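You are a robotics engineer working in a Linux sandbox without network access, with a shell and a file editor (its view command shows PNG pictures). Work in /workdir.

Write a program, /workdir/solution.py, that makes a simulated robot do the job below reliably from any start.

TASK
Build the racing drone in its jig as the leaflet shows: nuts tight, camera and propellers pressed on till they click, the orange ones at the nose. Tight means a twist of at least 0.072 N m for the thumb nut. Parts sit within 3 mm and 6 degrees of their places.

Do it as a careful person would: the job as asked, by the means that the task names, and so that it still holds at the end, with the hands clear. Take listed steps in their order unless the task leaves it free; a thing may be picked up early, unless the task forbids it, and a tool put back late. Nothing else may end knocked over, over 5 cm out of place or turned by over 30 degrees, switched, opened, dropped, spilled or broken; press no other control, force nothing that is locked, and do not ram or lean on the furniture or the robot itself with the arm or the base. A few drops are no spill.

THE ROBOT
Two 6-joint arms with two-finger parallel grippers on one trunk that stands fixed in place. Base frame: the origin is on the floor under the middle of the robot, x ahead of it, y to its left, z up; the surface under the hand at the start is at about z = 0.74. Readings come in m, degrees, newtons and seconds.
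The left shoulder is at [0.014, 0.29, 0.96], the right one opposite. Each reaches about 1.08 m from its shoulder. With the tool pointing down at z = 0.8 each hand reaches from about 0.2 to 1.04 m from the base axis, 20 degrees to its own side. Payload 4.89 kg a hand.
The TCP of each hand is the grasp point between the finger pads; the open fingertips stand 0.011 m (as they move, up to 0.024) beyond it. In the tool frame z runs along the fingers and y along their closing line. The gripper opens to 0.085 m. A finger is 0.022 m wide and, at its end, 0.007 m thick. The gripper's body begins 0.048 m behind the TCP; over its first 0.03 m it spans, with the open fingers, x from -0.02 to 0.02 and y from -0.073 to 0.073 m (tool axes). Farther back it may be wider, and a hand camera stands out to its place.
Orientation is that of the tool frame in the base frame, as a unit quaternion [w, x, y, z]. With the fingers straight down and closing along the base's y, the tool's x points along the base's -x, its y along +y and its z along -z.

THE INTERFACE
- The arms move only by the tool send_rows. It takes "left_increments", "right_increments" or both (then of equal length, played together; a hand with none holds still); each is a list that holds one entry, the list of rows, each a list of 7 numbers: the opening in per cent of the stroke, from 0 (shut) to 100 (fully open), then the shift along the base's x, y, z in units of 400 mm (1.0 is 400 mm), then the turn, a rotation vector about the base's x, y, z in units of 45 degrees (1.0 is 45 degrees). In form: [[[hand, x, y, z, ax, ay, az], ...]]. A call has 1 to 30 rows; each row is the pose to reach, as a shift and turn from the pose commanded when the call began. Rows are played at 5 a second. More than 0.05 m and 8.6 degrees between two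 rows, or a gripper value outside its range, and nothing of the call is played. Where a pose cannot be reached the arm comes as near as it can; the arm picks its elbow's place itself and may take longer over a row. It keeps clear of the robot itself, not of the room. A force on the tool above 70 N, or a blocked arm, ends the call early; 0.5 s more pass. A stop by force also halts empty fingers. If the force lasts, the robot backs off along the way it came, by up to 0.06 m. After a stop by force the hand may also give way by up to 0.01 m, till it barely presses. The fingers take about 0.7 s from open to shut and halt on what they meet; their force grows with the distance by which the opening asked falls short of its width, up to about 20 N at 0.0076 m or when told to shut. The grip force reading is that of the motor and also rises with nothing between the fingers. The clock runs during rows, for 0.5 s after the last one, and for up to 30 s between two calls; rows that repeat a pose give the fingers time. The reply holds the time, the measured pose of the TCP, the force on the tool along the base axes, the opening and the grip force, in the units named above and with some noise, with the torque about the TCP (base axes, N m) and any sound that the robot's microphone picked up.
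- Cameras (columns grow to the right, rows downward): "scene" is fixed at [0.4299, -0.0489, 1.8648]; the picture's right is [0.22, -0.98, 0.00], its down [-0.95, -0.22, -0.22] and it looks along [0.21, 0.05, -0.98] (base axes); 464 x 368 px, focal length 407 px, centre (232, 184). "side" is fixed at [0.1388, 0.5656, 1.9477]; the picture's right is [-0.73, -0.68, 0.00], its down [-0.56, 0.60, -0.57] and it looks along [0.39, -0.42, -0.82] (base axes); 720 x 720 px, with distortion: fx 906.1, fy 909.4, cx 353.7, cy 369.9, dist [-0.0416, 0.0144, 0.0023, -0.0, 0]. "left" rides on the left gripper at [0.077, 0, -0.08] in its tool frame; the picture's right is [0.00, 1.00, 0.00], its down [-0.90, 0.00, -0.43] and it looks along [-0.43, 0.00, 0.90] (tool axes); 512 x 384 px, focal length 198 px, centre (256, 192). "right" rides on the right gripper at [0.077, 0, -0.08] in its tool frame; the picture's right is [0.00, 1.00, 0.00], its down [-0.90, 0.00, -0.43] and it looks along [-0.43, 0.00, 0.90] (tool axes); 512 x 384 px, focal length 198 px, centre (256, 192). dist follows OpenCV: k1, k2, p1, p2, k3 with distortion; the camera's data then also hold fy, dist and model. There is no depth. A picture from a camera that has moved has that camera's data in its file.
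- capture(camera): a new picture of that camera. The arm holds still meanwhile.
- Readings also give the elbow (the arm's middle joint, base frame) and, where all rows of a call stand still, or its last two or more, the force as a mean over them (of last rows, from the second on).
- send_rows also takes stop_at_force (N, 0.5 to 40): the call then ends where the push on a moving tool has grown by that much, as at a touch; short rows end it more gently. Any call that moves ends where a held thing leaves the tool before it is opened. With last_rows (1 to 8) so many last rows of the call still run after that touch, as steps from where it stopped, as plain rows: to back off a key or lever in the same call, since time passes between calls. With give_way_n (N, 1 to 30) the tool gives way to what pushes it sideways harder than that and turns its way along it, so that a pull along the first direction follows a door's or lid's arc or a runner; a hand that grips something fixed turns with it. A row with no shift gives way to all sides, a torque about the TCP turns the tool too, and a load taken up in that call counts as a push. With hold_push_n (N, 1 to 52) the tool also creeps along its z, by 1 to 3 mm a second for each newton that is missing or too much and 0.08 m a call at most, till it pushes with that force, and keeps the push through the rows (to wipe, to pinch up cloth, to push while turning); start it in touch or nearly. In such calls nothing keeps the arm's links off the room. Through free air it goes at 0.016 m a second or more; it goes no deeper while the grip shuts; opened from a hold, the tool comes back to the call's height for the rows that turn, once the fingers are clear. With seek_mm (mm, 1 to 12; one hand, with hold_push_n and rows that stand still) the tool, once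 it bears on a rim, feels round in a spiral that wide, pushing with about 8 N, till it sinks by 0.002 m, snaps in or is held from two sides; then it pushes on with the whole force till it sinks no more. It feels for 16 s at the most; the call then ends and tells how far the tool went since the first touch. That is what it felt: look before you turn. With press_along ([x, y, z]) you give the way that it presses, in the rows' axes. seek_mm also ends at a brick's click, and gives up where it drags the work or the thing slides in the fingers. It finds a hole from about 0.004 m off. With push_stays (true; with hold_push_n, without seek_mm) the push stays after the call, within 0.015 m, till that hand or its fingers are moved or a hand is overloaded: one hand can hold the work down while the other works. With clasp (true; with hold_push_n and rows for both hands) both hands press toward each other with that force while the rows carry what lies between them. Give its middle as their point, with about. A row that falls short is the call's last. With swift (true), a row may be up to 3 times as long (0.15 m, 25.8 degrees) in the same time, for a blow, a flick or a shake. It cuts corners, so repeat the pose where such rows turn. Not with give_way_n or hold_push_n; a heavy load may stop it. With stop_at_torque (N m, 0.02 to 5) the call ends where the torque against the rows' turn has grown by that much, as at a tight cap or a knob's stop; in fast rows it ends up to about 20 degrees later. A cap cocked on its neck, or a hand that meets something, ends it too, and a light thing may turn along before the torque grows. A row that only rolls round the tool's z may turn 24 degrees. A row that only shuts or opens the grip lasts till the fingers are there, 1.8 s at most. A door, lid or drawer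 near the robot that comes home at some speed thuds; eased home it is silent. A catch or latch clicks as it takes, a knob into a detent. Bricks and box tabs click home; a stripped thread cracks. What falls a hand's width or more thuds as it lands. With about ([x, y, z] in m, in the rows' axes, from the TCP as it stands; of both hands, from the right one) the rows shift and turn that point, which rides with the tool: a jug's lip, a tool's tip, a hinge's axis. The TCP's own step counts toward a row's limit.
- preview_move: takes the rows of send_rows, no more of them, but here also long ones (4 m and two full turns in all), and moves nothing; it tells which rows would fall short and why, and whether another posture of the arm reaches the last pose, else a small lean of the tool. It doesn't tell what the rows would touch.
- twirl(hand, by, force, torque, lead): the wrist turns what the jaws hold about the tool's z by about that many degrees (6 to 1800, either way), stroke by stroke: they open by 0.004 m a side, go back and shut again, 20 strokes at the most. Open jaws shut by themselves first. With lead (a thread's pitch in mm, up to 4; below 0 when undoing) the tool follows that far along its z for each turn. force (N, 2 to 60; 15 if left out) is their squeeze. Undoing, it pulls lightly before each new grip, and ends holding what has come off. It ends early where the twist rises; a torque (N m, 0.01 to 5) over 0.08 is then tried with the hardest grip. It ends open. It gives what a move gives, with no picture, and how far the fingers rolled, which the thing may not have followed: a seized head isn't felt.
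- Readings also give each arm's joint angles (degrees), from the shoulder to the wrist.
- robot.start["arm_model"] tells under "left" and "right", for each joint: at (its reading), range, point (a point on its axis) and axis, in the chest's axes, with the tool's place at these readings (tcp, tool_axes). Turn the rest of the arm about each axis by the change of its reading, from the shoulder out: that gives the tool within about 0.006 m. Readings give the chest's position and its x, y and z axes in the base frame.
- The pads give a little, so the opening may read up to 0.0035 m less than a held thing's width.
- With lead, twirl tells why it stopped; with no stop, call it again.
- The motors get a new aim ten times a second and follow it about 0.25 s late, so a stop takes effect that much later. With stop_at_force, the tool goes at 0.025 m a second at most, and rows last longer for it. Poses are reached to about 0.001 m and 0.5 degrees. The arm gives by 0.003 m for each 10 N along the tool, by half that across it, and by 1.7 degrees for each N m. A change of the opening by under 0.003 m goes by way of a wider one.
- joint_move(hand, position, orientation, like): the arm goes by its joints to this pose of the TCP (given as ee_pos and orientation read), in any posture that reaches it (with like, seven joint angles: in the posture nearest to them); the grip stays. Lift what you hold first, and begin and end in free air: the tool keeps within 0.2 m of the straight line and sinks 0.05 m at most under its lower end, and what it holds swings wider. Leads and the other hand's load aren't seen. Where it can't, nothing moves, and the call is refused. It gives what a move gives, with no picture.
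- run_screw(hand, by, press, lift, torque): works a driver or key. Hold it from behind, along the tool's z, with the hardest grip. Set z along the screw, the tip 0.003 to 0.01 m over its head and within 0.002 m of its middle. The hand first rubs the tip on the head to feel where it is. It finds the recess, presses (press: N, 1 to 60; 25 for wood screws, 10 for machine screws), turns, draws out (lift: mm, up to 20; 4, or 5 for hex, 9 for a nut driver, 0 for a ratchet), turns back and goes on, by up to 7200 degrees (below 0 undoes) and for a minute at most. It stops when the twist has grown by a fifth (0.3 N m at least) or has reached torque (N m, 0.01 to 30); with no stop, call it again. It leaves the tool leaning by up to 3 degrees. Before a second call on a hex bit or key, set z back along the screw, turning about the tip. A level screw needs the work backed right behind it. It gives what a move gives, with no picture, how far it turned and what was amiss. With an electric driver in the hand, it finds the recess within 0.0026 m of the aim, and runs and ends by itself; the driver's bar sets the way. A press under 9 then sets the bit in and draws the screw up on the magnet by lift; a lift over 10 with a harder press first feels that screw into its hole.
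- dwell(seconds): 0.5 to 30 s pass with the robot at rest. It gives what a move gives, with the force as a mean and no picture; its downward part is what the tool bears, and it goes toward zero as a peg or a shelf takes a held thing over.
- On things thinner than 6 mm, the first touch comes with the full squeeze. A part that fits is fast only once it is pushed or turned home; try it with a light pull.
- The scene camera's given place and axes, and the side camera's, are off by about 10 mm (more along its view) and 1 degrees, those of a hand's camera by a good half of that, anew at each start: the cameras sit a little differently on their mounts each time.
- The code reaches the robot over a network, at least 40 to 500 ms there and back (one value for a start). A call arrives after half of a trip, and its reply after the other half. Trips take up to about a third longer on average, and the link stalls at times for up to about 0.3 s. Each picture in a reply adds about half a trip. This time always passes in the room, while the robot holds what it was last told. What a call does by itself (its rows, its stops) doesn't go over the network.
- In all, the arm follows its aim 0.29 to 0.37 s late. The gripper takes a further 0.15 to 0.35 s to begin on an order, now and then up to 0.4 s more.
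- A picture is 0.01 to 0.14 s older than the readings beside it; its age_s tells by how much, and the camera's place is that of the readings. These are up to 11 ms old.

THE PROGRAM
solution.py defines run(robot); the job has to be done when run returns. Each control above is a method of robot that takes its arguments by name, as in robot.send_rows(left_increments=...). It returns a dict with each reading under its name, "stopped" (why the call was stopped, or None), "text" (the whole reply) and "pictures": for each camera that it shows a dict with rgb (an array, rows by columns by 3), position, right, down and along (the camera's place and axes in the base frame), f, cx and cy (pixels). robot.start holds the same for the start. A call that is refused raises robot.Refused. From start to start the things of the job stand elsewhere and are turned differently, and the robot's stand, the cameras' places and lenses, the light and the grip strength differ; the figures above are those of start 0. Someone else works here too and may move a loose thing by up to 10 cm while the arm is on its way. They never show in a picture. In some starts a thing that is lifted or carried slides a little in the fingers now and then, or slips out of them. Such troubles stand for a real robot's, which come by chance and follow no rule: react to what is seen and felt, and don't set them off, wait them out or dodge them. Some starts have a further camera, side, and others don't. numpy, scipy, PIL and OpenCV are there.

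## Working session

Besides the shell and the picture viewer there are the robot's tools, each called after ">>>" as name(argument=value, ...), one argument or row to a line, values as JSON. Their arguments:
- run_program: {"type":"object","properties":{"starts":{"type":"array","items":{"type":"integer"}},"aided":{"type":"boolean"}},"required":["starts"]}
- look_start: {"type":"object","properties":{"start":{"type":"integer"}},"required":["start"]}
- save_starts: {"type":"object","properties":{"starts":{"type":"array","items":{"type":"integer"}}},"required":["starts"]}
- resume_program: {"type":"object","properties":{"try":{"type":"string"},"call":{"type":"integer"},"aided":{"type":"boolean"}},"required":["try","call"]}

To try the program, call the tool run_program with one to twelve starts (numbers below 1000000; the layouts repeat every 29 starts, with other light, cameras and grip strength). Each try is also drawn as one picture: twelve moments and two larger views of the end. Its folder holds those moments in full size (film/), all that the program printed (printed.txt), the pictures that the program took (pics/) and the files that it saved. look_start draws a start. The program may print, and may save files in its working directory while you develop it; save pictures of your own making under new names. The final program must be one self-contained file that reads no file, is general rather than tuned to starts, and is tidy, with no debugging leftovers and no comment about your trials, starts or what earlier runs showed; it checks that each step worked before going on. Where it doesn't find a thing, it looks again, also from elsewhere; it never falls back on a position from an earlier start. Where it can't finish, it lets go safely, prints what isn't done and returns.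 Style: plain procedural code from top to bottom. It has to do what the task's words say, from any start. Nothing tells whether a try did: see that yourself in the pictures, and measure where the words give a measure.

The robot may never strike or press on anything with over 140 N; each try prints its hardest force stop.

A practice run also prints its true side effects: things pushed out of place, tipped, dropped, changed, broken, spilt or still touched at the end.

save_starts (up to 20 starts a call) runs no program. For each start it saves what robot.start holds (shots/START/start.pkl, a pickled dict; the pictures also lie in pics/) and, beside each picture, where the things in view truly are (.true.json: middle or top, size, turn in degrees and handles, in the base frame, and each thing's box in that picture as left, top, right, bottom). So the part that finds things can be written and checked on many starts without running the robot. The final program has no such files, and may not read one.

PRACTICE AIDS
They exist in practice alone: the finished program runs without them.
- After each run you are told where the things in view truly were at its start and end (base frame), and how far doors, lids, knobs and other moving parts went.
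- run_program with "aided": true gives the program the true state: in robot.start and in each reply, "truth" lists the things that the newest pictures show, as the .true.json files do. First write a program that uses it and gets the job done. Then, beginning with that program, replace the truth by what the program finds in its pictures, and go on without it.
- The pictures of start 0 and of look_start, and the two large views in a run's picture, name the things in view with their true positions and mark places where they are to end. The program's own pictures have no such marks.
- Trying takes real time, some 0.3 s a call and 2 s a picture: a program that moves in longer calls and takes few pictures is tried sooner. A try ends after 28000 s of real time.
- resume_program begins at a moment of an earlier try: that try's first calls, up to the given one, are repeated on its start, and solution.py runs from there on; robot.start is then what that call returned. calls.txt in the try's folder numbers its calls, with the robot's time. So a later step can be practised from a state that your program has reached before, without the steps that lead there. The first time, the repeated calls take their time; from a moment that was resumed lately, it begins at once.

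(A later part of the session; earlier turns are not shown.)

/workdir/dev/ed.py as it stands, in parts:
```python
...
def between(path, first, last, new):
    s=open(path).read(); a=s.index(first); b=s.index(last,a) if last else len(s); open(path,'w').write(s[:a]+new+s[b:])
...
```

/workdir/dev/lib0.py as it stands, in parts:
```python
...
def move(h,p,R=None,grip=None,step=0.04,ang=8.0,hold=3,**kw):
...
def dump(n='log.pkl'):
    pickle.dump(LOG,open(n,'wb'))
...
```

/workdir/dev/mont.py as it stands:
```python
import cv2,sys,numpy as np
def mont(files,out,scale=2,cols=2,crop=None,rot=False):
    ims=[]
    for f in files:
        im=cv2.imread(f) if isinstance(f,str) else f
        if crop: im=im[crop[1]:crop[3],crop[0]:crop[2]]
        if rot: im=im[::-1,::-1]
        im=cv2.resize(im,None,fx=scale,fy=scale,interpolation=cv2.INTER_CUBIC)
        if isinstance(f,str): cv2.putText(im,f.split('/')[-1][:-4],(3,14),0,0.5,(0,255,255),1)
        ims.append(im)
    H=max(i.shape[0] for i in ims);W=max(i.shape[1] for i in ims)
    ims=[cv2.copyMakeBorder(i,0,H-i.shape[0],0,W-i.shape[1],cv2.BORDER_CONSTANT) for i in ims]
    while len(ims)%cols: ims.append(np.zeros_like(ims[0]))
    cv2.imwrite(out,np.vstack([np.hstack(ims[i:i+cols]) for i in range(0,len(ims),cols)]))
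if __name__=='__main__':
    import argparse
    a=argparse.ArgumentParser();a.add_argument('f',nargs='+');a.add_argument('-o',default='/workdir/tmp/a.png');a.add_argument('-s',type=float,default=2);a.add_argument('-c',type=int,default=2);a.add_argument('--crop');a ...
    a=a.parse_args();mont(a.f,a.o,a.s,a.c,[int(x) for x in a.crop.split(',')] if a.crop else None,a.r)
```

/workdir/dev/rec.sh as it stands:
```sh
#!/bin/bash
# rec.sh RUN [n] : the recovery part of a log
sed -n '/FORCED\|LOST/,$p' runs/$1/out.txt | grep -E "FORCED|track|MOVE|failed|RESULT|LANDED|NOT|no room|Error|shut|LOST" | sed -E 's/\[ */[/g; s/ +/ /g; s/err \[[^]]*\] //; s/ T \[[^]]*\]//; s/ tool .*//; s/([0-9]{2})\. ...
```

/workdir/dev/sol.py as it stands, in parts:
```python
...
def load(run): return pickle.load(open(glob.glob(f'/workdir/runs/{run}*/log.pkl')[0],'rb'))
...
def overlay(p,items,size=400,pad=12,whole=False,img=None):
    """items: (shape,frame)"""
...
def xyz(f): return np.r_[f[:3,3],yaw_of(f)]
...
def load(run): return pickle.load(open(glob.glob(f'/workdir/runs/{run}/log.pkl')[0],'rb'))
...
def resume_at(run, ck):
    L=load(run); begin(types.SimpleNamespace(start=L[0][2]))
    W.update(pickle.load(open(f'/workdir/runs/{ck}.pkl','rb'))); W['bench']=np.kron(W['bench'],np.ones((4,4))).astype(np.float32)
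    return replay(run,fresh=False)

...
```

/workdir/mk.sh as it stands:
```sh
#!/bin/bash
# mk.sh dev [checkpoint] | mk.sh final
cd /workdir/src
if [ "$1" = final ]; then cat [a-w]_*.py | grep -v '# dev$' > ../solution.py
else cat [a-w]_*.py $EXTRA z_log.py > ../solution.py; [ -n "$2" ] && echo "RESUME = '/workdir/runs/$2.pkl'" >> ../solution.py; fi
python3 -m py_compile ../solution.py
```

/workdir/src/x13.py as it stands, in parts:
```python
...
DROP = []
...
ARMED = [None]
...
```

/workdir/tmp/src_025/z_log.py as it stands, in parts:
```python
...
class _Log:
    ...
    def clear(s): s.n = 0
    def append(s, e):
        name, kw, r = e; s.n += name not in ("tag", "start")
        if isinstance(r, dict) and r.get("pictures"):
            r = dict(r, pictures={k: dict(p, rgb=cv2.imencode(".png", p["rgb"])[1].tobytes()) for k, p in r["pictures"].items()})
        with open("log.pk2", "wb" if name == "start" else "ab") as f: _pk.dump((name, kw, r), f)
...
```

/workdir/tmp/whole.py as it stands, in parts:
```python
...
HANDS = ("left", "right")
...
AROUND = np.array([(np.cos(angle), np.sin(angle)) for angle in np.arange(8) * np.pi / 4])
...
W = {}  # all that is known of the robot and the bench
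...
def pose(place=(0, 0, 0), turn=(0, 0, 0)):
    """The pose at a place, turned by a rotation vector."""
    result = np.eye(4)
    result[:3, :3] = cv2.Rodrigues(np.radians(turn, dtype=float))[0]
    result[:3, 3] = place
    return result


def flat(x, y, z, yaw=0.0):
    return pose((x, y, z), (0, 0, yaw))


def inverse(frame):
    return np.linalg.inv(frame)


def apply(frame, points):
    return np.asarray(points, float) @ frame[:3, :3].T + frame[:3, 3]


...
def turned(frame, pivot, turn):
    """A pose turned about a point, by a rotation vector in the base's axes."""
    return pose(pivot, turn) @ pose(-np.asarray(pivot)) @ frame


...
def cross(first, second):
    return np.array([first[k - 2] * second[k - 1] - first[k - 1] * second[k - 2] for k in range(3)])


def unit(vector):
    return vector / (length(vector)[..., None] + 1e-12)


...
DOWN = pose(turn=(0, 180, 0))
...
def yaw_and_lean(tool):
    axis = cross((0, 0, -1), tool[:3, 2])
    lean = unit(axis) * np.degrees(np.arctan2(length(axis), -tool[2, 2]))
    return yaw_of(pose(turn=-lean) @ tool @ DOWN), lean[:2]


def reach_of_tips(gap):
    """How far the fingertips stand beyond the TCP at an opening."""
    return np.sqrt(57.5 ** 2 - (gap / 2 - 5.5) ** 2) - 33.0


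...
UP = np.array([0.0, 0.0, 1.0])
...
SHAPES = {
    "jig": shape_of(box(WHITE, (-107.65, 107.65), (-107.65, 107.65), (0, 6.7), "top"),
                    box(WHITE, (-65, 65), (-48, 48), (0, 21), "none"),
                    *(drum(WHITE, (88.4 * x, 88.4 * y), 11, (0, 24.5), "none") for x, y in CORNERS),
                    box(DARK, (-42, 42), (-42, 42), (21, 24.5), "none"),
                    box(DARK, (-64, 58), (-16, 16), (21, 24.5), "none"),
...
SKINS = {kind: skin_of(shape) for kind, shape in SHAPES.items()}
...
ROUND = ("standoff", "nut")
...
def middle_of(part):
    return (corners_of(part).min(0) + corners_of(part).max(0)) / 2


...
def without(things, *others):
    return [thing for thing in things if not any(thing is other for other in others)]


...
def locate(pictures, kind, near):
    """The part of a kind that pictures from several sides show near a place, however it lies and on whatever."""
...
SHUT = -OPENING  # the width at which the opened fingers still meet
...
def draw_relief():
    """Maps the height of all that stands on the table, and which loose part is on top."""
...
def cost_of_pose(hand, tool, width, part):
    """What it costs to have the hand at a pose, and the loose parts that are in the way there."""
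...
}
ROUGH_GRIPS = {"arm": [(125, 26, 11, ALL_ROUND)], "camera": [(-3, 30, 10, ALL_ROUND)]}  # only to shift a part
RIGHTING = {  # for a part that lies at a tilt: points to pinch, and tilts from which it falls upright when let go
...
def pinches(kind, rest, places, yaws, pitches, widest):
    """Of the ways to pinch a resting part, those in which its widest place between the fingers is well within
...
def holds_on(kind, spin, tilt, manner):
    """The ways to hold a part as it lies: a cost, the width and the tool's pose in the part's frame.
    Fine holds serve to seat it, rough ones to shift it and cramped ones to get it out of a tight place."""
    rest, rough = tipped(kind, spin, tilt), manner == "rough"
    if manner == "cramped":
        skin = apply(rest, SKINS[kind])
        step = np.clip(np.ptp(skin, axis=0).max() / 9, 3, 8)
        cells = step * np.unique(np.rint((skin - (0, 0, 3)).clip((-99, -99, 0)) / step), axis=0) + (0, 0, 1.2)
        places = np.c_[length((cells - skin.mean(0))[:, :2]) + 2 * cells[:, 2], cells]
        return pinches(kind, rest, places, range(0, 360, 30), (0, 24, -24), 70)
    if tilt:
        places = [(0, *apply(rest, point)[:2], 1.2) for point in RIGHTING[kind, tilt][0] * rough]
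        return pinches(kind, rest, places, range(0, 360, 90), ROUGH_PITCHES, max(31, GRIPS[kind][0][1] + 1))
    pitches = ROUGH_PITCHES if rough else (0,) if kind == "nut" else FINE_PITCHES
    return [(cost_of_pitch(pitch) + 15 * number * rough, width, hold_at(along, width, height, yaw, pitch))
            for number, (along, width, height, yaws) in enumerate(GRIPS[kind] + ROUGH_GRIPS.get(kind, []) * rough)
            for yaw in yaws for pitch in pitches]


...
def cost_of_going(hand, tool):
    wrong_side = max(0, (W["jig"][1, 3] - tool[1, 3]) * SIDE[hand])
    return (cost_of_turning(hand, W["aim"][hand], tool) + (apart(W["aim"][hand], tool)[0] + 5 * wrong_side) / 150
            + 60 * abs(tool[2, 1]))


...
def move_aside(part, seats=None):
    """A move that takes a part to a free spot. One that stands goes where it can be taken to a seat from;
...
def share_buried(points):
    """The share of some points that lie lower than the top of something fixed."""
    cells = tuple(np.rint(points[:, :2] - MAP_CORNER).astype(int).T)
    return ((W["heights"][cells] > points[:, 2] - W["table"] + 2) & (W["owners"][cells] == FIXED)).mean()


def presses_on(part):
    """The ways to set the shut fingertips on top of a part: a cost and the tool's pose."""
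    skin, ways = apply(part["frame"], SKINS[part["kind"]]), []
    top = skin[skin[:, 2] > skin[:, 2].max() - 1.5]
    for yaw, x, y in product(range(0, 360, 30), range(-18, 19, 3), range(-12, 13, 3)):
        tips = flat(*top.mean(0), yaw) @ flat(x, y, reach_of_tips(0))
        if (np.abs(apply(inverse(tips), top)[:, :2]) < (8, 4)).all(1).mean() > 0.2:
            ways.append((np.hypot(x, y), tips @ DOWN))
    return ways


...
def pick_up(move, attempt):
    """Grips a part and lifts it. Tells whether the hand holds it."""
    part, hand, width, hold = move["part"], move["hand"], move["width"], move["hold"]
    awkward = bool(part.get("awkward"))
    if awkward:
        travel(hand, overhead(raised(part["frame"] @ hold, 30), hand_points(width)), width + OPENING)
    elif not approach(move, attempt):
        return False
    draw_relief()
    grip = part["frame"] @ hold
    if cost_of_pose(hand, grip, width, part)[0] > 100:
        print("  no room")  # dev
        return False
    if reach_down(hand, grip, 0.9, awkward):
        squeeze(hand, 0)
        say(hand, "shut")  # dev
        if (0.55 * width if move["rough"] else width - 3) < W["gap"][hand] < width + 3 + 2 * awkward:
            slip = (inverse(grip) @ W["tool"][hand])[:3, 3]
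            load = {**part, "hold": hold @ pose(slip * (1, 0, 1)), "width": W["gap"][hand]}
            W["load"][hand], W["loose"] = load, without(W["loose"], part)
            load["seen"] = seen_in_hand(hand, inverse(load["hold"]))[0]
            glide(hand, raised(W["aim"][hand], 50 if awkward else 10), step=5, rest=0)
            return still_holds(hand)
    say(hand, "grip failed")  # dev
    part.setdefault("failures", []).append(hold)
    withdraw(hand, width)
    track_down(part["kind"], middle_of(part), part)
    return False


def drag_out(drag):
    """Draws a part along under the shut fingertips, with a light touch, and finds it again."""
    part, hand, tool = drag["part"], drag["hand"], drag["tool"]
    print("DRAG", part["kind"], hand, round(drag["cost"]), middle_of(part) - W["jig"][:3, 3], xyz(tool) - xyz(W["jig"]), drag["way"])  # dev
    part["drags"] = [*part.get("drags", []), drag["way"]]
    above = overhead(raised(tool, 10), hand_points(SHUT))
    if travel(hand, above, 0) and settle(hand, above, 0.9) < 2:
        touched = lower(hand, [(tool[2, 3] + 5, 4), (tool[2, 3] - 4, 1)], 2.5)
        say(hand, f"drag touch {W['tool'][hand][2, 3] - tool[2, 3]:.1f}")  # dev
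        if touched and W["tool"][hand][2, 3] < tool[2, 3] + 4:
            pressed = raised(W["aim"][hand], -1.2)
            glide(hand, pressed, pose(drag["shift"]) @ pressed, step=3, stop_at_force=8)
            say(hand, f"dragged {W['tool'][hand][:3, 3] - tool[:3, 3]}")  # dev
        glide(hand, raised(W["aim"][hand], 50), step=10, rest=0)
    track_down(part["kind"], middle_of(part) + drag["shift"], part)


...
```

```bash
cd /workdir; sed -i 's/FORCED|track|/FORCED|DRAG|drag|track|/' dev/rec.sh; for s in 2 5 13 14; do echo == $s; dev/rec.sh 026_start$s 200 | grep -v "shut:\|LOST\|NOT ON\|final" | cut -c1-135; done
```

```text
== 2
FORCED hover standoff 238
 track 248 standoff 3 [-46 -117 5.82] -> [-46 -114 10] (0, 90) tilt 115 score 0.90 met 0.90 True True
MOVE orange propeller right aside 96 [559 -211 740 163] [0 0]
MOVE standoff right aside 53 [567 -181 757 -81] [0 90]
RESULT 10s standoff True 300
FORCED travel top plate [-0. -0.08 114 ] 310
 track 320 top plate 3 [-5.7 -111 4.55] -> [-5.18 -106 11] (0, 0) tilt 1 score 0.85 met 0.85 True True
MOVE top plate right aside 5 [611 -186 747 -0.3 ] [0 0]
RESULT 11t top plate True 348
FORCED hover nut 362
 track 372 nut 3 [45 20 12] -> [29 19 70] (0, 0) tilt 13 score 0.56 met 0.56 True True
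MOVE nut left aside 26 [646 -59 805 -55] [0 0]
RESULT 12s nut True 410
FORCED hover nut 425
 track 435 nut 3 [-16 14 8. ] -> [-32 21 69] (0, 90) tilt 111 score 0.64 met 0.64 True True
MOVE nut right aside 62 [581 -55 810 -47] [0 90]
RESULT 13s nut True 471
FORCED travel nut [6.73 -102 114 ] 481
 track 491 nut 3 [15 -140 7.45] -> [16 -141 7.45] (0, 90) tilt 90 score 0.85 met 0.85 False False
MOVE nut right aside 9 [465 -93 747 -60 ] [0 90]
RESULT 14t nut True 525
== 5
FORCED hover standoff 182
 track 192 standoff 3 [51 2.6 13] -> [49 7.72 31] (0, 90) tilt 96 score 0.75 met 0.75 True True
MOVE standoff right aside 38 [655 -12 772 -40] [0 90]
RESULT 7s standoff True 223
FORCED hover standoff 236
 track 246 standoff 3 [-28 6.85 13] -> [-26 13 42] (0, 0) tilt 26 score 0.78 met 0.78 True True
MOVE standoff left aside 104 [583 -17 769 -4.96] [0 0]
RESULT 8s standoff True 278
RESULT 9 standoff True 298
MOVE standoff right aside 53 [472 -11 745 -90 ] [0 90]
RESULT 10 standoff True 337
FORCED travel top plate [-18 -32 114 ] 348
 track 358 top plate 3 [-22 -91 8. ] -> [-24 -86 22] (0, 0) tilt 19 score 0.61 met 0.61 True True
MOVE top plate right aside 17 [591 -115 761 -148] [0 0]
RESULT 11t top plate True 390
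FORCED hover nut 403
 track 413 nut 3 [30 -1.23 8. ] -> [30 16 71] (0, 90) tilt 107 score 0.55 met 0.55 True True
MOVE nut left aside 40 [648 -8.69 812 -104 ] [0 90]
RESULT 12s nut True 453
FORCED hover nut 470
 track 480 nut 3 [4.65 26 12] -> [1.19 28 30] (0, 90) tilt 63 score 0.52 met 0.52 True True
RESULT 13s nut True 510
== 13
FORCED hover standoff 220
 track 231 standoff 3 [33 14 22 ] -> [33 16 41] (0, 0) tilt 25 score 0.38 met 0.38 True True
MOVE standoff left aside 29 [744 -10 767 -38] [0 0]
RESULT 7s standoff True 266
FORCED travel standoff [-58 9.91 132 ] 277
 track 287 standoff 3 [-103 -34 22 ] -> [-103 -34 22 ] (0, 0) tilt 0 score 0.99 met 0.99 False True
MOVE standoff right aside 1 [613 -64 747 -62] [0 0]
RESULT 8t standoff True 320
FORCED hover standoff 333
 track 343 standoff 3 [-10 -37 22 ] -> [-13 -35 40] (0, 0) tilt 1 score 0.88 met 0.88 True True
MOVE standoff right aside 110 [703 -65 765 24] [0 0]
RESULT 9s standoff True 371
MOVE standoff right aside 51 [583 18 745 143] [0 90]
FORCED hover standoff 407
 track 417 standoff 3 [49 -10 13] -> [47 -8.11 31] (0, 90) tilt 93 score 0.80 met 0.80 True True
MOVE standoff right aside 32 [753 -48 772 46] [0 90]
MOVE standoff right aside 50 [559 -65 745 30 ] [0 90]
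MOVE standoff right aside 47 [586 -53 745 179] [0 90]
RESULT 10s standoff True 471
== 14
 track 119 arm 3 [85 414 17 ] -> [84 414 17 ] (0, 0) tilt 0 score 0.87 met 0.87 False False
RESULT 2 arm True 159
RESULT 3 arm True 177
RESULT 4 speed controller True 195
RESULT 5 flight controller True 213
FORCED hover standoff 227
 track 237 standoff 3 [-19 105 13] -> [-20 105 13] (0, 90) tilt 90 score 0.93 met 0.93 False True
MOVE standoff left aside 48 [639 138 753 -60] [0 90]
RESULT 7s standoff True 265
FORCED hover standoff 280
 track 290 standoff 3 [-21 -5.1 13] -> [-27 -0.57 40] (0, 0) tilt 24 score 0.85 met 0.85 True True
RESULT 8s standoff True 307
FORCED hover standoff 320
 track 330 standoff 3 [-10 -35 22 ] -> [-15 -35 41] (0, 0) tilt 0 score 0.69 met 0.69 True True
MOVE standoff right aside 96 [651 -15 766 -1.47] [0 0]
RESULT 9s standoff True 358
NO MOVE [array([634 , 16.44, 767.08, 30])]
 track 366 standoff 3 [-27 -0.57 40] -> [-27 -1.59 41] (0, 0) tilt 25 score 0.82 met 0.82 True True
 track 375 standoff 3 [0. 0. 0.] -> [-30 -37 13] (0, 90) tilt 90 score 0.10 met 0.11 False True
 track 392 standoff 3 [44 79 8. ] -> [33 32 22 ] (0, 0) tilt 0 score 0.06 met 0.42 False True
 track 399 standoff 3 [-33 1.5 8. ] -> [-22 -49 5.32] (0, 90) tilt 86 score 0.19 met 0.24 True True
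RESULT 10s standoff False 439
Not done: 10s failed
```

```bash
cd /workdir; cat > tmp/t50.py <<'EOF'
import sys; sys.path.insert(0,'/workdir/dev')
from sol import *
import sol
ims=[]
for run,ck,n,kind,near in (('026_start5','ck453',480,'nut',(4,26)),('026_start14','ck265',290,'standoff',(-21,-5))):
    P=resume_at(run,f'{run}/{ck}'); W['dropped']=True
    pics=[p for p in P if p['n']<=n][-3:]
    part=locate(pics,kind,W['jig'][:2,3]+near); W['loose'].append(part)
    ims+=[overlay(p,[(SHAPES[kind],part['frame'])],330,50) for p in pics]
    W['aim']=dict(W['tool']); draw_relief()
    pickle.dump({k:v for k,v in W.items() if k not in('robot','reply')},open(f'tmp/stuck_{run}.pkl','wb'))
    p=part
    print(p['kind'],middle_of(p)-W['jig'][:3,3],p['frame'][:3,2])
    skin=apply(p['frame'],SKINS[p['kind']])
    print(len(presses_on(p)), sum(cost_of_pose('right',t,SHUT,p)[0]<100 for c,t in presses_on(p)))
    for way in AROUND: print(way,np.array([share_buried(skin+s) for s in np.linspace((0,0,0),(*30*way,0),7)]))
cv2.imwrite('tmp/p.png',np.vstack([np.hstack(ims[:3]),np.hstack(ims[3:])]))
EOF
python3 tmp/t50.py; grep -B8 "track 119" runs/026_start14/out.txt | cut -c1-220
```

```text
nut [ 0.93 28.87 30.83] [0.34 0.84 0.42]
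318 4
[1. 0.] [0.   0.02 0.16 0.47 0.78 0.95 0.96]
[0.71 0.71] [0.   0.   0.01 0.01 0.01 0.   0.  ]
[0. 1.] [0.   0.   0.01 0.   0.   0.   0.  ]
[-0.71  0.71] [0.   0.   0.01 0.01 0.01 0.   0.  ]
[-1.  0.] [0.   0.01 0.07 0.39 0.59 0.93 1.  ]
[-0.71 -0.71] [0.   0.12 0.5  0.73 1.   1.   1.  ]
[-0. -1.] [0.   0.33 0.57 0.98 1.   1.   1.  ]
[ 0.71 -0.71] [0.   0.14 0.53 0.89 1.   1.   1.  ]
standoff [-27.18  -0.55  40.77] [0.33 0.23 0.91]
234 218
[1. 0.] [0.   0.04 0.22 0.47 0.63 0.63 0.59]
[0.71 0.71] [0.   0.   0.1  0.23 0.44 0.49 0.38]
[0. 1.] [0.   0.01 0.01 0.01 0.02 0.07 0.17]
[-0.71  0.71] [0.   0.04 0.17 0.22 0.21 0.08 0.02]
[-1.  0.] [0.   0.07 0.21 0.25 0.25 0.25 0.2 ]
[-0.71 -0.71] [0.   0.04 0.14 0.06 0.02 0.   0.  ]
[-0. -1.] [0.   0.01 0.01 0.03 0.13 0.17 0.2 ]
[ 0.71 -0.71] [0.   0.03 0.18 0.39 0.42 0.35 0.18]
CHECKPOINT 99 built 2 cpu 7
MOVE arm left final 10 [ 818.04  428.99  740.   -177.64] [0 0] tool [ 2.36  0.   -0.  ] -> [ 666.87   20.36  764.7  -135.09] [44.91  0.   -0.  ]
  examine arm [0.78 0.78] [ 817.34  429.28  740.   -177.46] 0.73 moved [-0.67 -0.09  0.  ] raw 0.0
  examine arm [0.74 0.74] [ 817.23  429.21  740.   -177.47] 0.74 moved [-0.12 -0.04  0.  ] raw 0.2
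  #106 t=177.0 r=2 shut: err [ 0.39 -0.16 -0.55] F [-0.5  0.4 -0.5] T [-0.01, 0.05, 0.02] gap 16.1
  load False [ 0.34  0.08 -0.52] [ 0.07 -0.04  0.11] 0.73 px 0.47
  #109 t=180.3 r=2 LOST: err [0. 0. 0.] F [ 0.  -0.5  1.3] T [0.01, -0.01, 0.0] gap 0.0 stopped in row 7 (left hand): the held thing left the tool; the commanded pose is now the measured one
  hunt 112 arm [708.68 325.95 831.9 ] [(array([826.68, 416.25, 740.  , 167.86]), (0, 0), np.float64(0.7761905407779431))]
  track 119 arm 3 [ 85.17 414.24  17.  ] -> [ 84.79 414.45  17.  ] (0, 0) tilt 0 score 0.87 met 0.87 False FalseTraceback (most recent call last):
  File "/workdir/tmp/t50.py", line 17, in <module>
    cv2.imwrite('tmp/p.png',np.vstack([np.hstack(ims[:3]),np.hstack(ims[3:])]))
                                       ~~~~~~~~~^^^^^^^^^
    return _nx.concatenate(arrs, 1, dtype=dtype, casting=casting)
           ~~~~~~~~~~~~~~~^^^^^^^^^^^^^^^^^^^^^^^^^^^^^^^^^^^^^^^
ValueError: all the input array dimensions except for the concatenation axis must match exactly, but along dimension 0, the array at index 0 has size 330 and the array at index 1 has size 333
```

View /workdir/tmp/p.png

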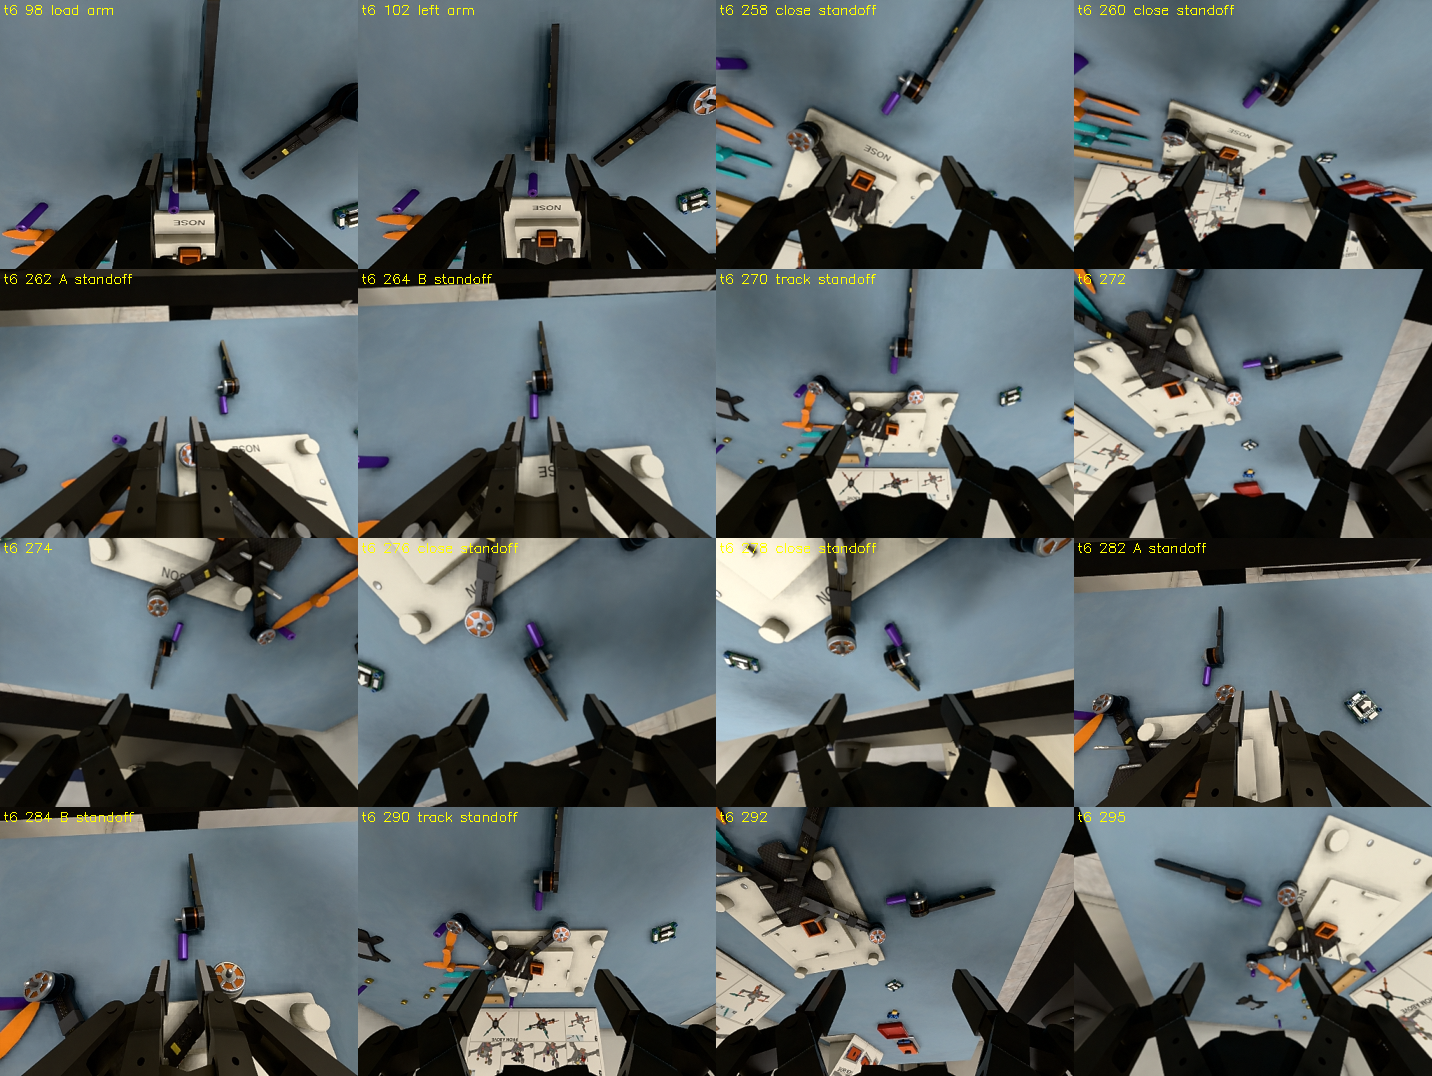

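```bash
cd /workdir; sed -i 's/,330,50) for p/,330,50)[:320] for p/' tmp/t50.py; python3 tmp/t50.py >/dev/null
```

```text
(no output)
```

View /workdir/tmp/p.png

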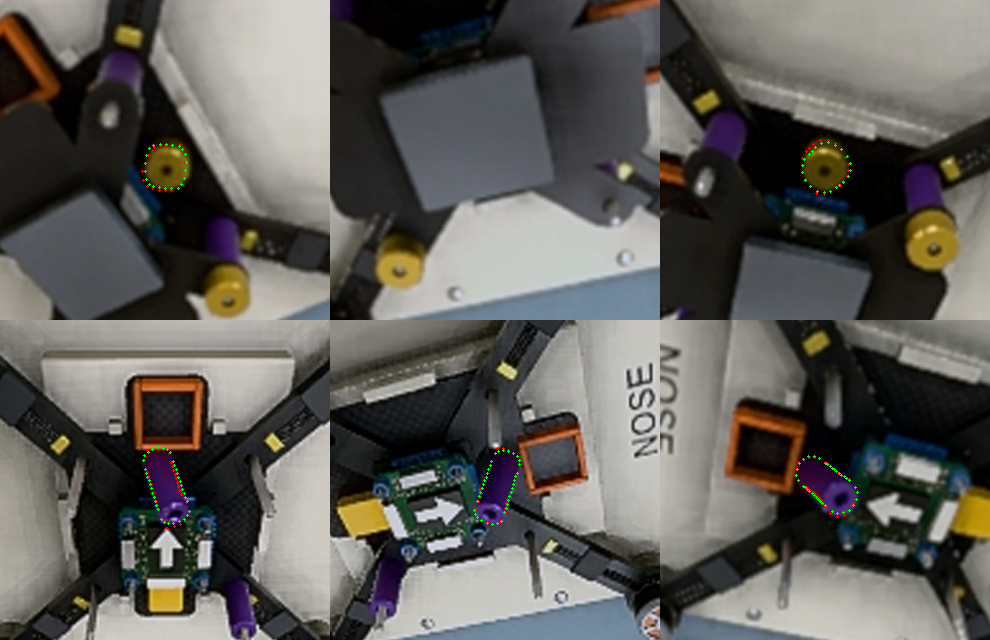

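```bash
cd /workdir; cat > tmp/e3.py <<'EOF'
import sys; sys.path.insert(0,'/workdir/dev'); from ed import *
between(F,'def presses_on(',None,'''def presses_on(part, outward):
    """The ways to set the shut fingertips on top of a part, upright or leant outward: a cost and the tool's pose."""
    skin, ways = apply(part["frame"], SKINS[part["kind"]]), []
    top = skin[skin[:, 2] > skin[:, 2].max() - 1.5]
    for yaw, x, y in product(range(0, 360, 30), range(-18, 19, 3), range(-12, 13, 3)):
        tips = flat(*top.mean(0), yaw) @ flat(x, y, reach_of_tips(0))
        if (np.abs(apply(inverse(tips), top)[:, :2]) < (8, 4)).all(1).mean() > 0.2:
            ways += [(np.hypot(x, y) + 2 * lean, turned(tips @ DOWN, top.mean(0), lean * cross(UP, outward)))
                     for lean in (0, 10)]
    return ways


def best_drag(part):
    """The cheapest way to draw a part out of a tight place under the fingertips, or None."""
    skin, outward = apply(part["frame"], SKINS[part["kind"]]), unit((middle_of(part) - W["jig"][:3, 3]) * (1, 1, 0))
    presses = [(cost + cost_of_going(hand, tool), hand, tool) for cost, tool in presses_on(part, outward)
               for hand in HANDS if cost_of_pose(hand, tool, SHUT, part)[0] < 100]
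    best = {"cost": 140}
    for distance, way in product((30, 15), np.insert(AROUND, 2, 0, axis=1)):
        shifts = np.linspace(0 * way, distance * way, 7)
        buried = np.array([share_buried(skin + shift) for shift in shifts])
        tried = sum(way @ other > 0.9 for other in part.get("drags", []))
        for cost, hand, tool in presses if buried.max() < buried[0] + 0.1 else []:
            cost += 20 * buried.sum() - 15 * way @ outward + 25 * tried + 2 * (30 - distance)
            if cost < best["cost"]:
                cost += max(cost_of_pose(hand, pose(shift) @ tool, SHUT, part)[0] for shift in shifts)
            if cost < best["cost"]:
                best = {"cost": cost, "part": part, "hand": hand, "tool": tool, "way": way, "shift": shifts[-1]}
    return best if "part" in best else None
''')
sub(F,'''        return pinches(kind, rest, places, range(0, 360, 30), (0, 24, -24), 70)
''','''        return [(cost + 10 * closer, width - closer, hold) for closer in (0, CLOSER)
                for cost, width, hold in pinches(kind, rest, places, range(0, 360, 30), (0, 24, -24), 70)]
''')
sub(F,'''        return [(cost + 10 * closer, width - closer, hold) for closer in (0, CLOSER)
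                for cost, width, hold in pinches(kind, rest, places, range(0, 360, 30), (0, 24, -24), 70)]
''','''        ways = pinches(kind, rest, places, range(0, 360, 30), (0, 24, -24), 70)
        return [(cost, width - CLOSER * (kind in ROUND), hold) for cost, width, hold in ways]
''')
sub(F,'''ROUGH_GRIPS = {''','''CLOSER = 3  # how much less the fingers open round a small part in a tight place
ROUGH_GRIPS = {''')
sub(G,'''W["gap"][hand] < width + 3 + 2 * awkward:''','''W["gap"][hand] < width + 3 + CLOSER * move["rough"]:''')
EOF
python3 tmp/e3.py; cat > tmp/t53.py <<'EOF'
import sys; sys.path.insert(0,'/workdir/dev')
from sol import *
for run in ('026_start5','026_start14'):
    W.clear(); W.update(pickle.load(open(f'tmp/stuck_{run}.pkl','rb'))); p=W['loose'][-1]; f0=p['frame']
    for dx,dy in ((0,0),(0,-1),(1,1),(-1,-3)):
        p['frame']=pose((dx,dy,0))@f0; draw_relief()
        t=time.time(); m=move_aside(p); t1=time.time(); d=best_drag(p)
        print(run,round(t1-t,1),m and (round(m['cost']),m['width'],np.r_[yaw_and_lean(p['frame']@m['hold'])]),round(time.time()-t1,1), d and (d['hand'],round(d['cost']),xyz(d['tool'])-xyz(W['jig']),np.r_[yaw_and_lean(d['tool'])],d['shift']))
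EOF
python3 tmp/t53.py
```

```text
026_start5 6.7 None 1.3 ('left', 21, array([-1.2 , 37.33, 63.09,  0.08]), array([60.,  0., -0.]), array([ 0., 30.,  0.]))
026_start5 6.1 None 1.3 ('left', 21, array([ 3.19, 36.33, 63.09,  0.08]), array([-60.,  -0.,  -0.]), array([ 0., 30.,  0.]))
026_start5 6.3 None 1.7 ('left', 19, array([ 1.59, 36.83, 63.09,  0.08]), array([-60.,  -0.,  -0.]), array([ 0., 30.,  0.]))
026_start5 6.1 None 1.2 ('left', 43, array([-0.02, 39.21, 61.16, 90.38]), array([ 90.  , -10.  ,  -0.03]), array([ 0., 30.,  0.]))
026_start14 18.9 None 2.6 ('left', 37, array([-24.79,   0.36,  79.98,   0.09]), array([30.,  0., -0.]), array([ -0., -15.,   0.]))
026_start14 7.9 (114, 9, array([ -1.11, -12.98,  43.96])) 2.4 ('left', 37, array([-24.79,  -0.64,  79.98,   0.09]), array([30.,  0., -0.]), array([ -0., -15.,   0.]))
026_start14 7.4 (120, 9, array([59.46,  7.73,  7.99])) 2.5 ('left', 38, array([-23.79,   1.36,  79.98,   0.09]), array([-30.,  -0.,  -0.]), array([ -0., -15.,   0.]))
026_start14 6.5 (87, 9, array([  1.75, -13.37,  19.73])) 3.6 ('left', 3, array([-30.98,   0.36,  79.98,   0.09]), array([-30.,  -0.,  -0.]), array([-21.21, -21.21,   0.  ]))
```

```bash
cd /workdir; python3 - <<'EOF'
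import sys; sys.path.insert(0,'/workdir/dev'); from ed import *
sub(G,'(tool[2, 3] + 5, 4), (tool[2, 3] - 4, 1)]','(tool[2, 3] + 5, 4), (tool[2, 3] - 7, 1)]')
open('/workdir/src/x14.py','w').write(open('/workdir/src/x13.py').read()+'''
PLANS = ["7s 12s", "12s 8s", "9s 10s", "13s 14s"]
class Done(Exception): pass
_install = install
def next_drag():
    if DROP or ARMED[0]: return None
    draw_relief()
    drag = next(filter(None, map(best_drag, [p for p in W["loose"] if p.get("awkward") and len(p.get("drags", [])) < 2 and not p.get("old")])), None)
    if drag: return drag
    for p in W["loose"]:
        if p.get("awkward"): W["loose"] = without(W["loose"], p); W["built"].append(p)
    raise Done
def install(kind, seats):
    try: return _install(kind, seats)
    except Done: return True
''')
EOF
rm -rf tmp/slots; mkdir tmp/slots; EXTRA=x14.py ./mk.sh dev
```

```text
(no output)
```

>>> run_program(
  starts=[2,5,22,16],
  aided=true,
)

```text
start 2: the program ran to its end; ended at 325 s after 144 calls; force stops 0; side effects: none; picture: runs/027_start2/film.png
truly, at the start (base frame, m): motor arm middle [0.589, 0.17, 0.757], turned -76.0 degrees; motor arm middle [0.448, 0.253, 0.757], turned 36.0 degrees; motor arm middle [0.474, 0.122, 0.757], turned 90.0 degrees; motor arm middle [0.698, 0.207, 0.757], turned 178.0 degrees; speed controller middle [0.427, -0.047, 0.744], turned 110.0 degrees; flight controller middle [0.715, 0.27, 0.744], turned 58.0 degrees; standoff middle [0.415, -0.296, 0.755], turned 154.0 degrees; standoff middle [0.466, -0.286, 0.755], turned 125.0 degrees; standoff middle [0.747, -0.485, 0.755], turned -37.0 degrees; standoff middle [0.797, -0.281, 0.755], turned 155.0 degrees; top plate middle [0.47, -0.525,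 0.745], turned -96.0 degrees; push-on propeller middle [0.521, -0.357, 0.748], turned -14.0 degrees; push-on propeller middle [0.629, -0.336, 0.748], turned -86.0 degrees; push-on propeller middle [0.561, -0.201, 0.748], turned -2.0 degrees; push-on propeller middle [0.695, -0.286, 0.748], turned -97.0 degrees; thumb nut middle [0.696, -0.409, 0.745], turned 56.0 degrees
truly, at the end (base frame, m): motor arm middle [0.589, 0.17, 0.757], turned -76.0 degrees; motor arm middle [0.448, 0.253, 0.757], turned 36.0 degrees; motor arm middle [0.474, 0.122, 0.757], turned 90.0 degrees; motor arm middle [0.698, 0.207, 0.757], turned 178.0 degrees; speed controller middle [0.427, -0.047, 0.744], turned 110.0 degrees; flight controller middle [0.715, 0.27, 0.744], turned 58.0 degrees; standoff middle [0.577, 0.05, 0.746], turned 51.0 degrees; standoff middle [0.466, -0.286, 0.755], turned 125.0 degrees; standoff middle [0.747, -0.485, 0.755], turned -37.0 degrees; standoff middle [0.797, -0.281, 0.755], turned 155.0 degrees; top plate middle [0.47, -0.525, 0.745], turned -96.0 degrees; push-on propeller middle [0.521, -0.357, 0.748], turned -14.0 degrees; push-on propeller middle [0.629, -0.336, 0.748], turned -86.0 degrees; push-on propeller middle [0.561, -0.201, 0.748], turned -2.0 degrees; push-on propeller middle [0.695, -0.286, 0.748], turned -97.0 degrees; thumb nut middle [0.653, -0.065, 0.77], turned 97.0 degrees
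MB 403 real 261 cpu 33 Not done: 12s 8s

start 5: the program ran to its end; ended at 328 s after 142 calls; force stops 0; side effects: none; picture: runs/027_start5/film.png
truly, at the start (base frame, m): motor arm middle [0.442, 0.158, 0.757], turned -52.0 degrees; motor arm middle [0.512, 0.368, 0.757], turned -174.0 degrees; motor arm middle [0.592, 0.169, 0.757], turned 97.0 degrees; motor arm middle [0.679, 0.221, 0.757], turned 122.0 degrees; speed controller middle [0.737, 0.349, 0.744], turned 48.0 degrees; flight controller middle [0.408, 0.314, 0.744], turned -94.0 degrees; standoff middle [0.798, 0.096, 0.755], turned -140.0 degrees; standoff middle [0.66, -0.474, 0.755], turned -53.0 degrees; standoff middle [0.747, -0.486, 0.755], turned -21.0 degrees; standoff middle [0.882, -0.374, 0.755], turned 83.0 degrees; top plate middle [0.411, -0.388, 0.745], turned 69.0 degrees; push-on propeller middle [0.468, -0.234, 0.748], turned -31.0 degrees; push-on propeller middle [0.649, -0.278, 0.748], turned -98.0 degrees; push-on propeller middle [0.583, -0.274, 0.748], turned -74.0 degrees; push-on propeller middle [0.709, -0.28, 0.748], turned -97.0 degrees; thumb nut middle [0.725, -0.382, 0.745], turned 117.0 degrees
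truly, at the end (base frame, m): motor arm middle [0.442, 0.158, 0.757], turned -52.0 degrees; motor arm middle [0.512, 0.368, 0.757], turned -174.0 degrees; motor arm middle [0.592, 0.169, 0.757], turned 97.0 degrees; motor arm middle [0.679, 0.221, 0.757], turned 122.0 degrees; speed controller middle [0.737, 0.349, 0.744], turned 48.0 degrees; flight controller middle [0.408, 0.314, 0.744], turned -94.0 degrees; standoff middle [0.798, 0.096, 0.755], turned -140.0 degrees; standoff middle [0.66, -0.474, 0.755], turned -53.0 degrees; standoff middle [0.747, -0.486, 0.755], turned -21.0 degrees; standoff middle [0.882, -0.374, 0.755], turned 83.0 degrees; top plate middle [0.411, -0.388, 0.745], turned 69.0 degrees; push-on propeller middle [0.468, -0.234, 0.748], turned -31.0 degrees; push-on propeller middle [0.649, -0.278, 0.748], turned -98.0 degrees; push-on propeller middle [0.583, -0.274, 0.748], turned -74.0 degrees; push-on propeller middle [0.709, -0.28, 0.748], turned -97.0 degrees; thumb nut middle [0.623, 0.008, 0.773], turned -151.0 degrees
MB 388 real 260 cpu 34 Not done: 13s 14s

start 22: the program ran to its end; ended at 348 s after 155 calls; force stops 0; side effects: none; picture: runs/027_start22/film.png
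truly, at the start (base frame, m): motor arm middle [0.619, 0.384, 0.757], turned -33.0 degrees; motor arm middle [0.801, 0.462, 0.757], turned -177.0 degrees; motor arm middle [0.616, 0.254, 0.757], turned 64.0 degrees; motor arm middle [0.895, 0.365, 0.757], turned -130.0 degrees; speed controller middle [0.473, 0.049, 0.744], turned -4.0 degrees; flight controller middle [0.818, 0.189, 0.744], turned -168.0 degrees; standoff middle [0.659, -0.38, 0.755], turned -96.0 degrees; standoff middle [0.825, -0.425, 0.755], turned 86.0 degrees; standoff middle [0.847, -0.019, 0.755], turned -93.0 degrees; standoff middle [0.844, -0.072, 0.755], turned 26.0 degrees; top plate middle [0.463, -0.291, 0.745], turned 52.0 degrees; push-on propeller middle [0.576, -0.219, 0.748], turned 91.0 degrees; push-on propeller middle [0.691, -0.213, 0.748], turned -83.0 degrees; push-on propeller middle [0.648, -0.198, 0.748], turned -89.0 degrees; push-on propeller middle [0.75, -0.177, 0.748], turned -100.0 degrees; thumb nut middle [0.613, -0.241, 0.745], turned 123.0 degrees
truly, at the end (base frame, m): motor arm middle [0.619, 0.384, 0.757], turned -33.0 degrees; motor arm middle [0.801, 0.462, 0.757], turned -177.0 degrees; motor arm middle [0.616, 0.254, 0.757], turned 64.0 degrees; motor arm middle [0.895, 0.365, 0.757], turned -130.0 degrees; speed controller middle [0.473, 0.049, 0.744], turned -4.0 degrees; flight controller middle [0.818, 0.189, 0.744], turned -168.0 degrees; standoff middle [0.62, -0.05, 0.754], turned -103.0 degrees; standoff middle [0.825, -0.425, 0.755], turned 86.0 degrees; standoff middle [0.847, -0.019, 0.755], turned -93.0 degrees; standoff middle [0.722, 0.001, 0.77], turned 11.0 degrees; top plate middle [0.463, -0.291, 0.745], turned 52.0 degrees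; push-on propeller middle [0.576, -0.219, 0.748], turned 91.0 degrees; push-on propeller middle [0.691, -0.213, 0.748], turned -83.0 degrees; push-on propeller middle [0.648, -0.198, 0.748], turned -89.0 degrees; push-on propeller middle [0.75, -0.177, 0.748], turned -100.0 degrees; thumb nut middle [0.613, -0.241, 0.745], turned 123.0 degrees
MB 400 real 271 cpu 34 Not done: 9s 10s

start 16: the program ran to its end; ended at 336 s after 158 calls; force stops 0; side effects: none; picture: runs/027_start16/film.png
truly, at the start (base frame, m): motor arm middle [0.614, 0.287, 0.757], turned 63.0 degrees; motor arm middle [0.79, 0.224, 0.757], turned 132.0 degrees; motor arm middle [0.485, 0.314, 0.757], turned -57.0 degrees; motor arm middle [0.91, 0.352, 0.757], turned -94.0 degrees; speed controller middle [0.706, 0.403, 0.744], turned 132.0 degrees; flight controller middle [0.608, 0.181, 0.744], turned 78.0 degrees; standoff middle [0.66, 0.16, 0.755], turned -29.0 degrees; standoff middle [0.47, -0.162, 0.755], turned -3.0 degrees; standoff middle [0.722, -0.365, 0.755], turned -54.0 degrees; standoff middle [0.507, 0.029, 0.755], turned 117.0 degrees; top plate middle [0.456, -0.249, 0.745], turned -16.0 degrees; push-on propeller middle [0.49, -0.069, 0.748], turned 72.0 degrees; push-on propeller middle [0.699, -0.213, 0.748], turned -94.0 degrees; push-on propeller middle [0.644, -0.17, 0.748], turned -103.0 degrees; push-on propeller middle [0.764, -0.229, 0.748], turned -89.0 degrees; thumb nut middle [0.797, -0.32, 0.745], turned -30.0 degrees
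truly, at the end (base frame, m): motor arm middle [0.614, 0.287, 0.757], turned 63.0 degrees; motor arm middle [0.79, 0.224, 0.757], turned 132.0 degrees; motor arm middle [0.485, 0.314, 0.757], turned -57.0 degrees; motor arm middle [0.91, 0.352, 0.757], turned -94.0 degrees; speed controller middle [0.706, 0.403, 0.744], turned 132.0 degrees; flight controller middle [0.608, 0.181, 0.744], turned 78.0 degrees; standoff middle [0.66, 0.16, 0.755], turned -29.0 degrees; standoff middle [0.713, 0.099, 0.754], turned 141.0 degrees; standoff middle [0.722, -0.365, 0.755], turned -54.0 degrees; standoff middle [0.507, 0.029, 0.755], turned 117.0 degrees; top plate middle [0.456, -0.249, 0.745], turned -16.0 degrees; push-on propeller middle [0.49, -0.069, 0.748], turned 72.0 degrees; push-on propeller middle [0.699, -0.213, 0.748], turned -94.0 degrees; push-on propeller middle [0.644, -0.17, 0.748], turned -103.0 degrees; push-on propeller middle [0.764, -0.229, 0.748], turned -89.0 degrees; thumb nut middle [0.645, 0.088, 0.755], turned 151.0 degrees
MB 398 real 272 cpu 40 Not done: 7s 12s
```

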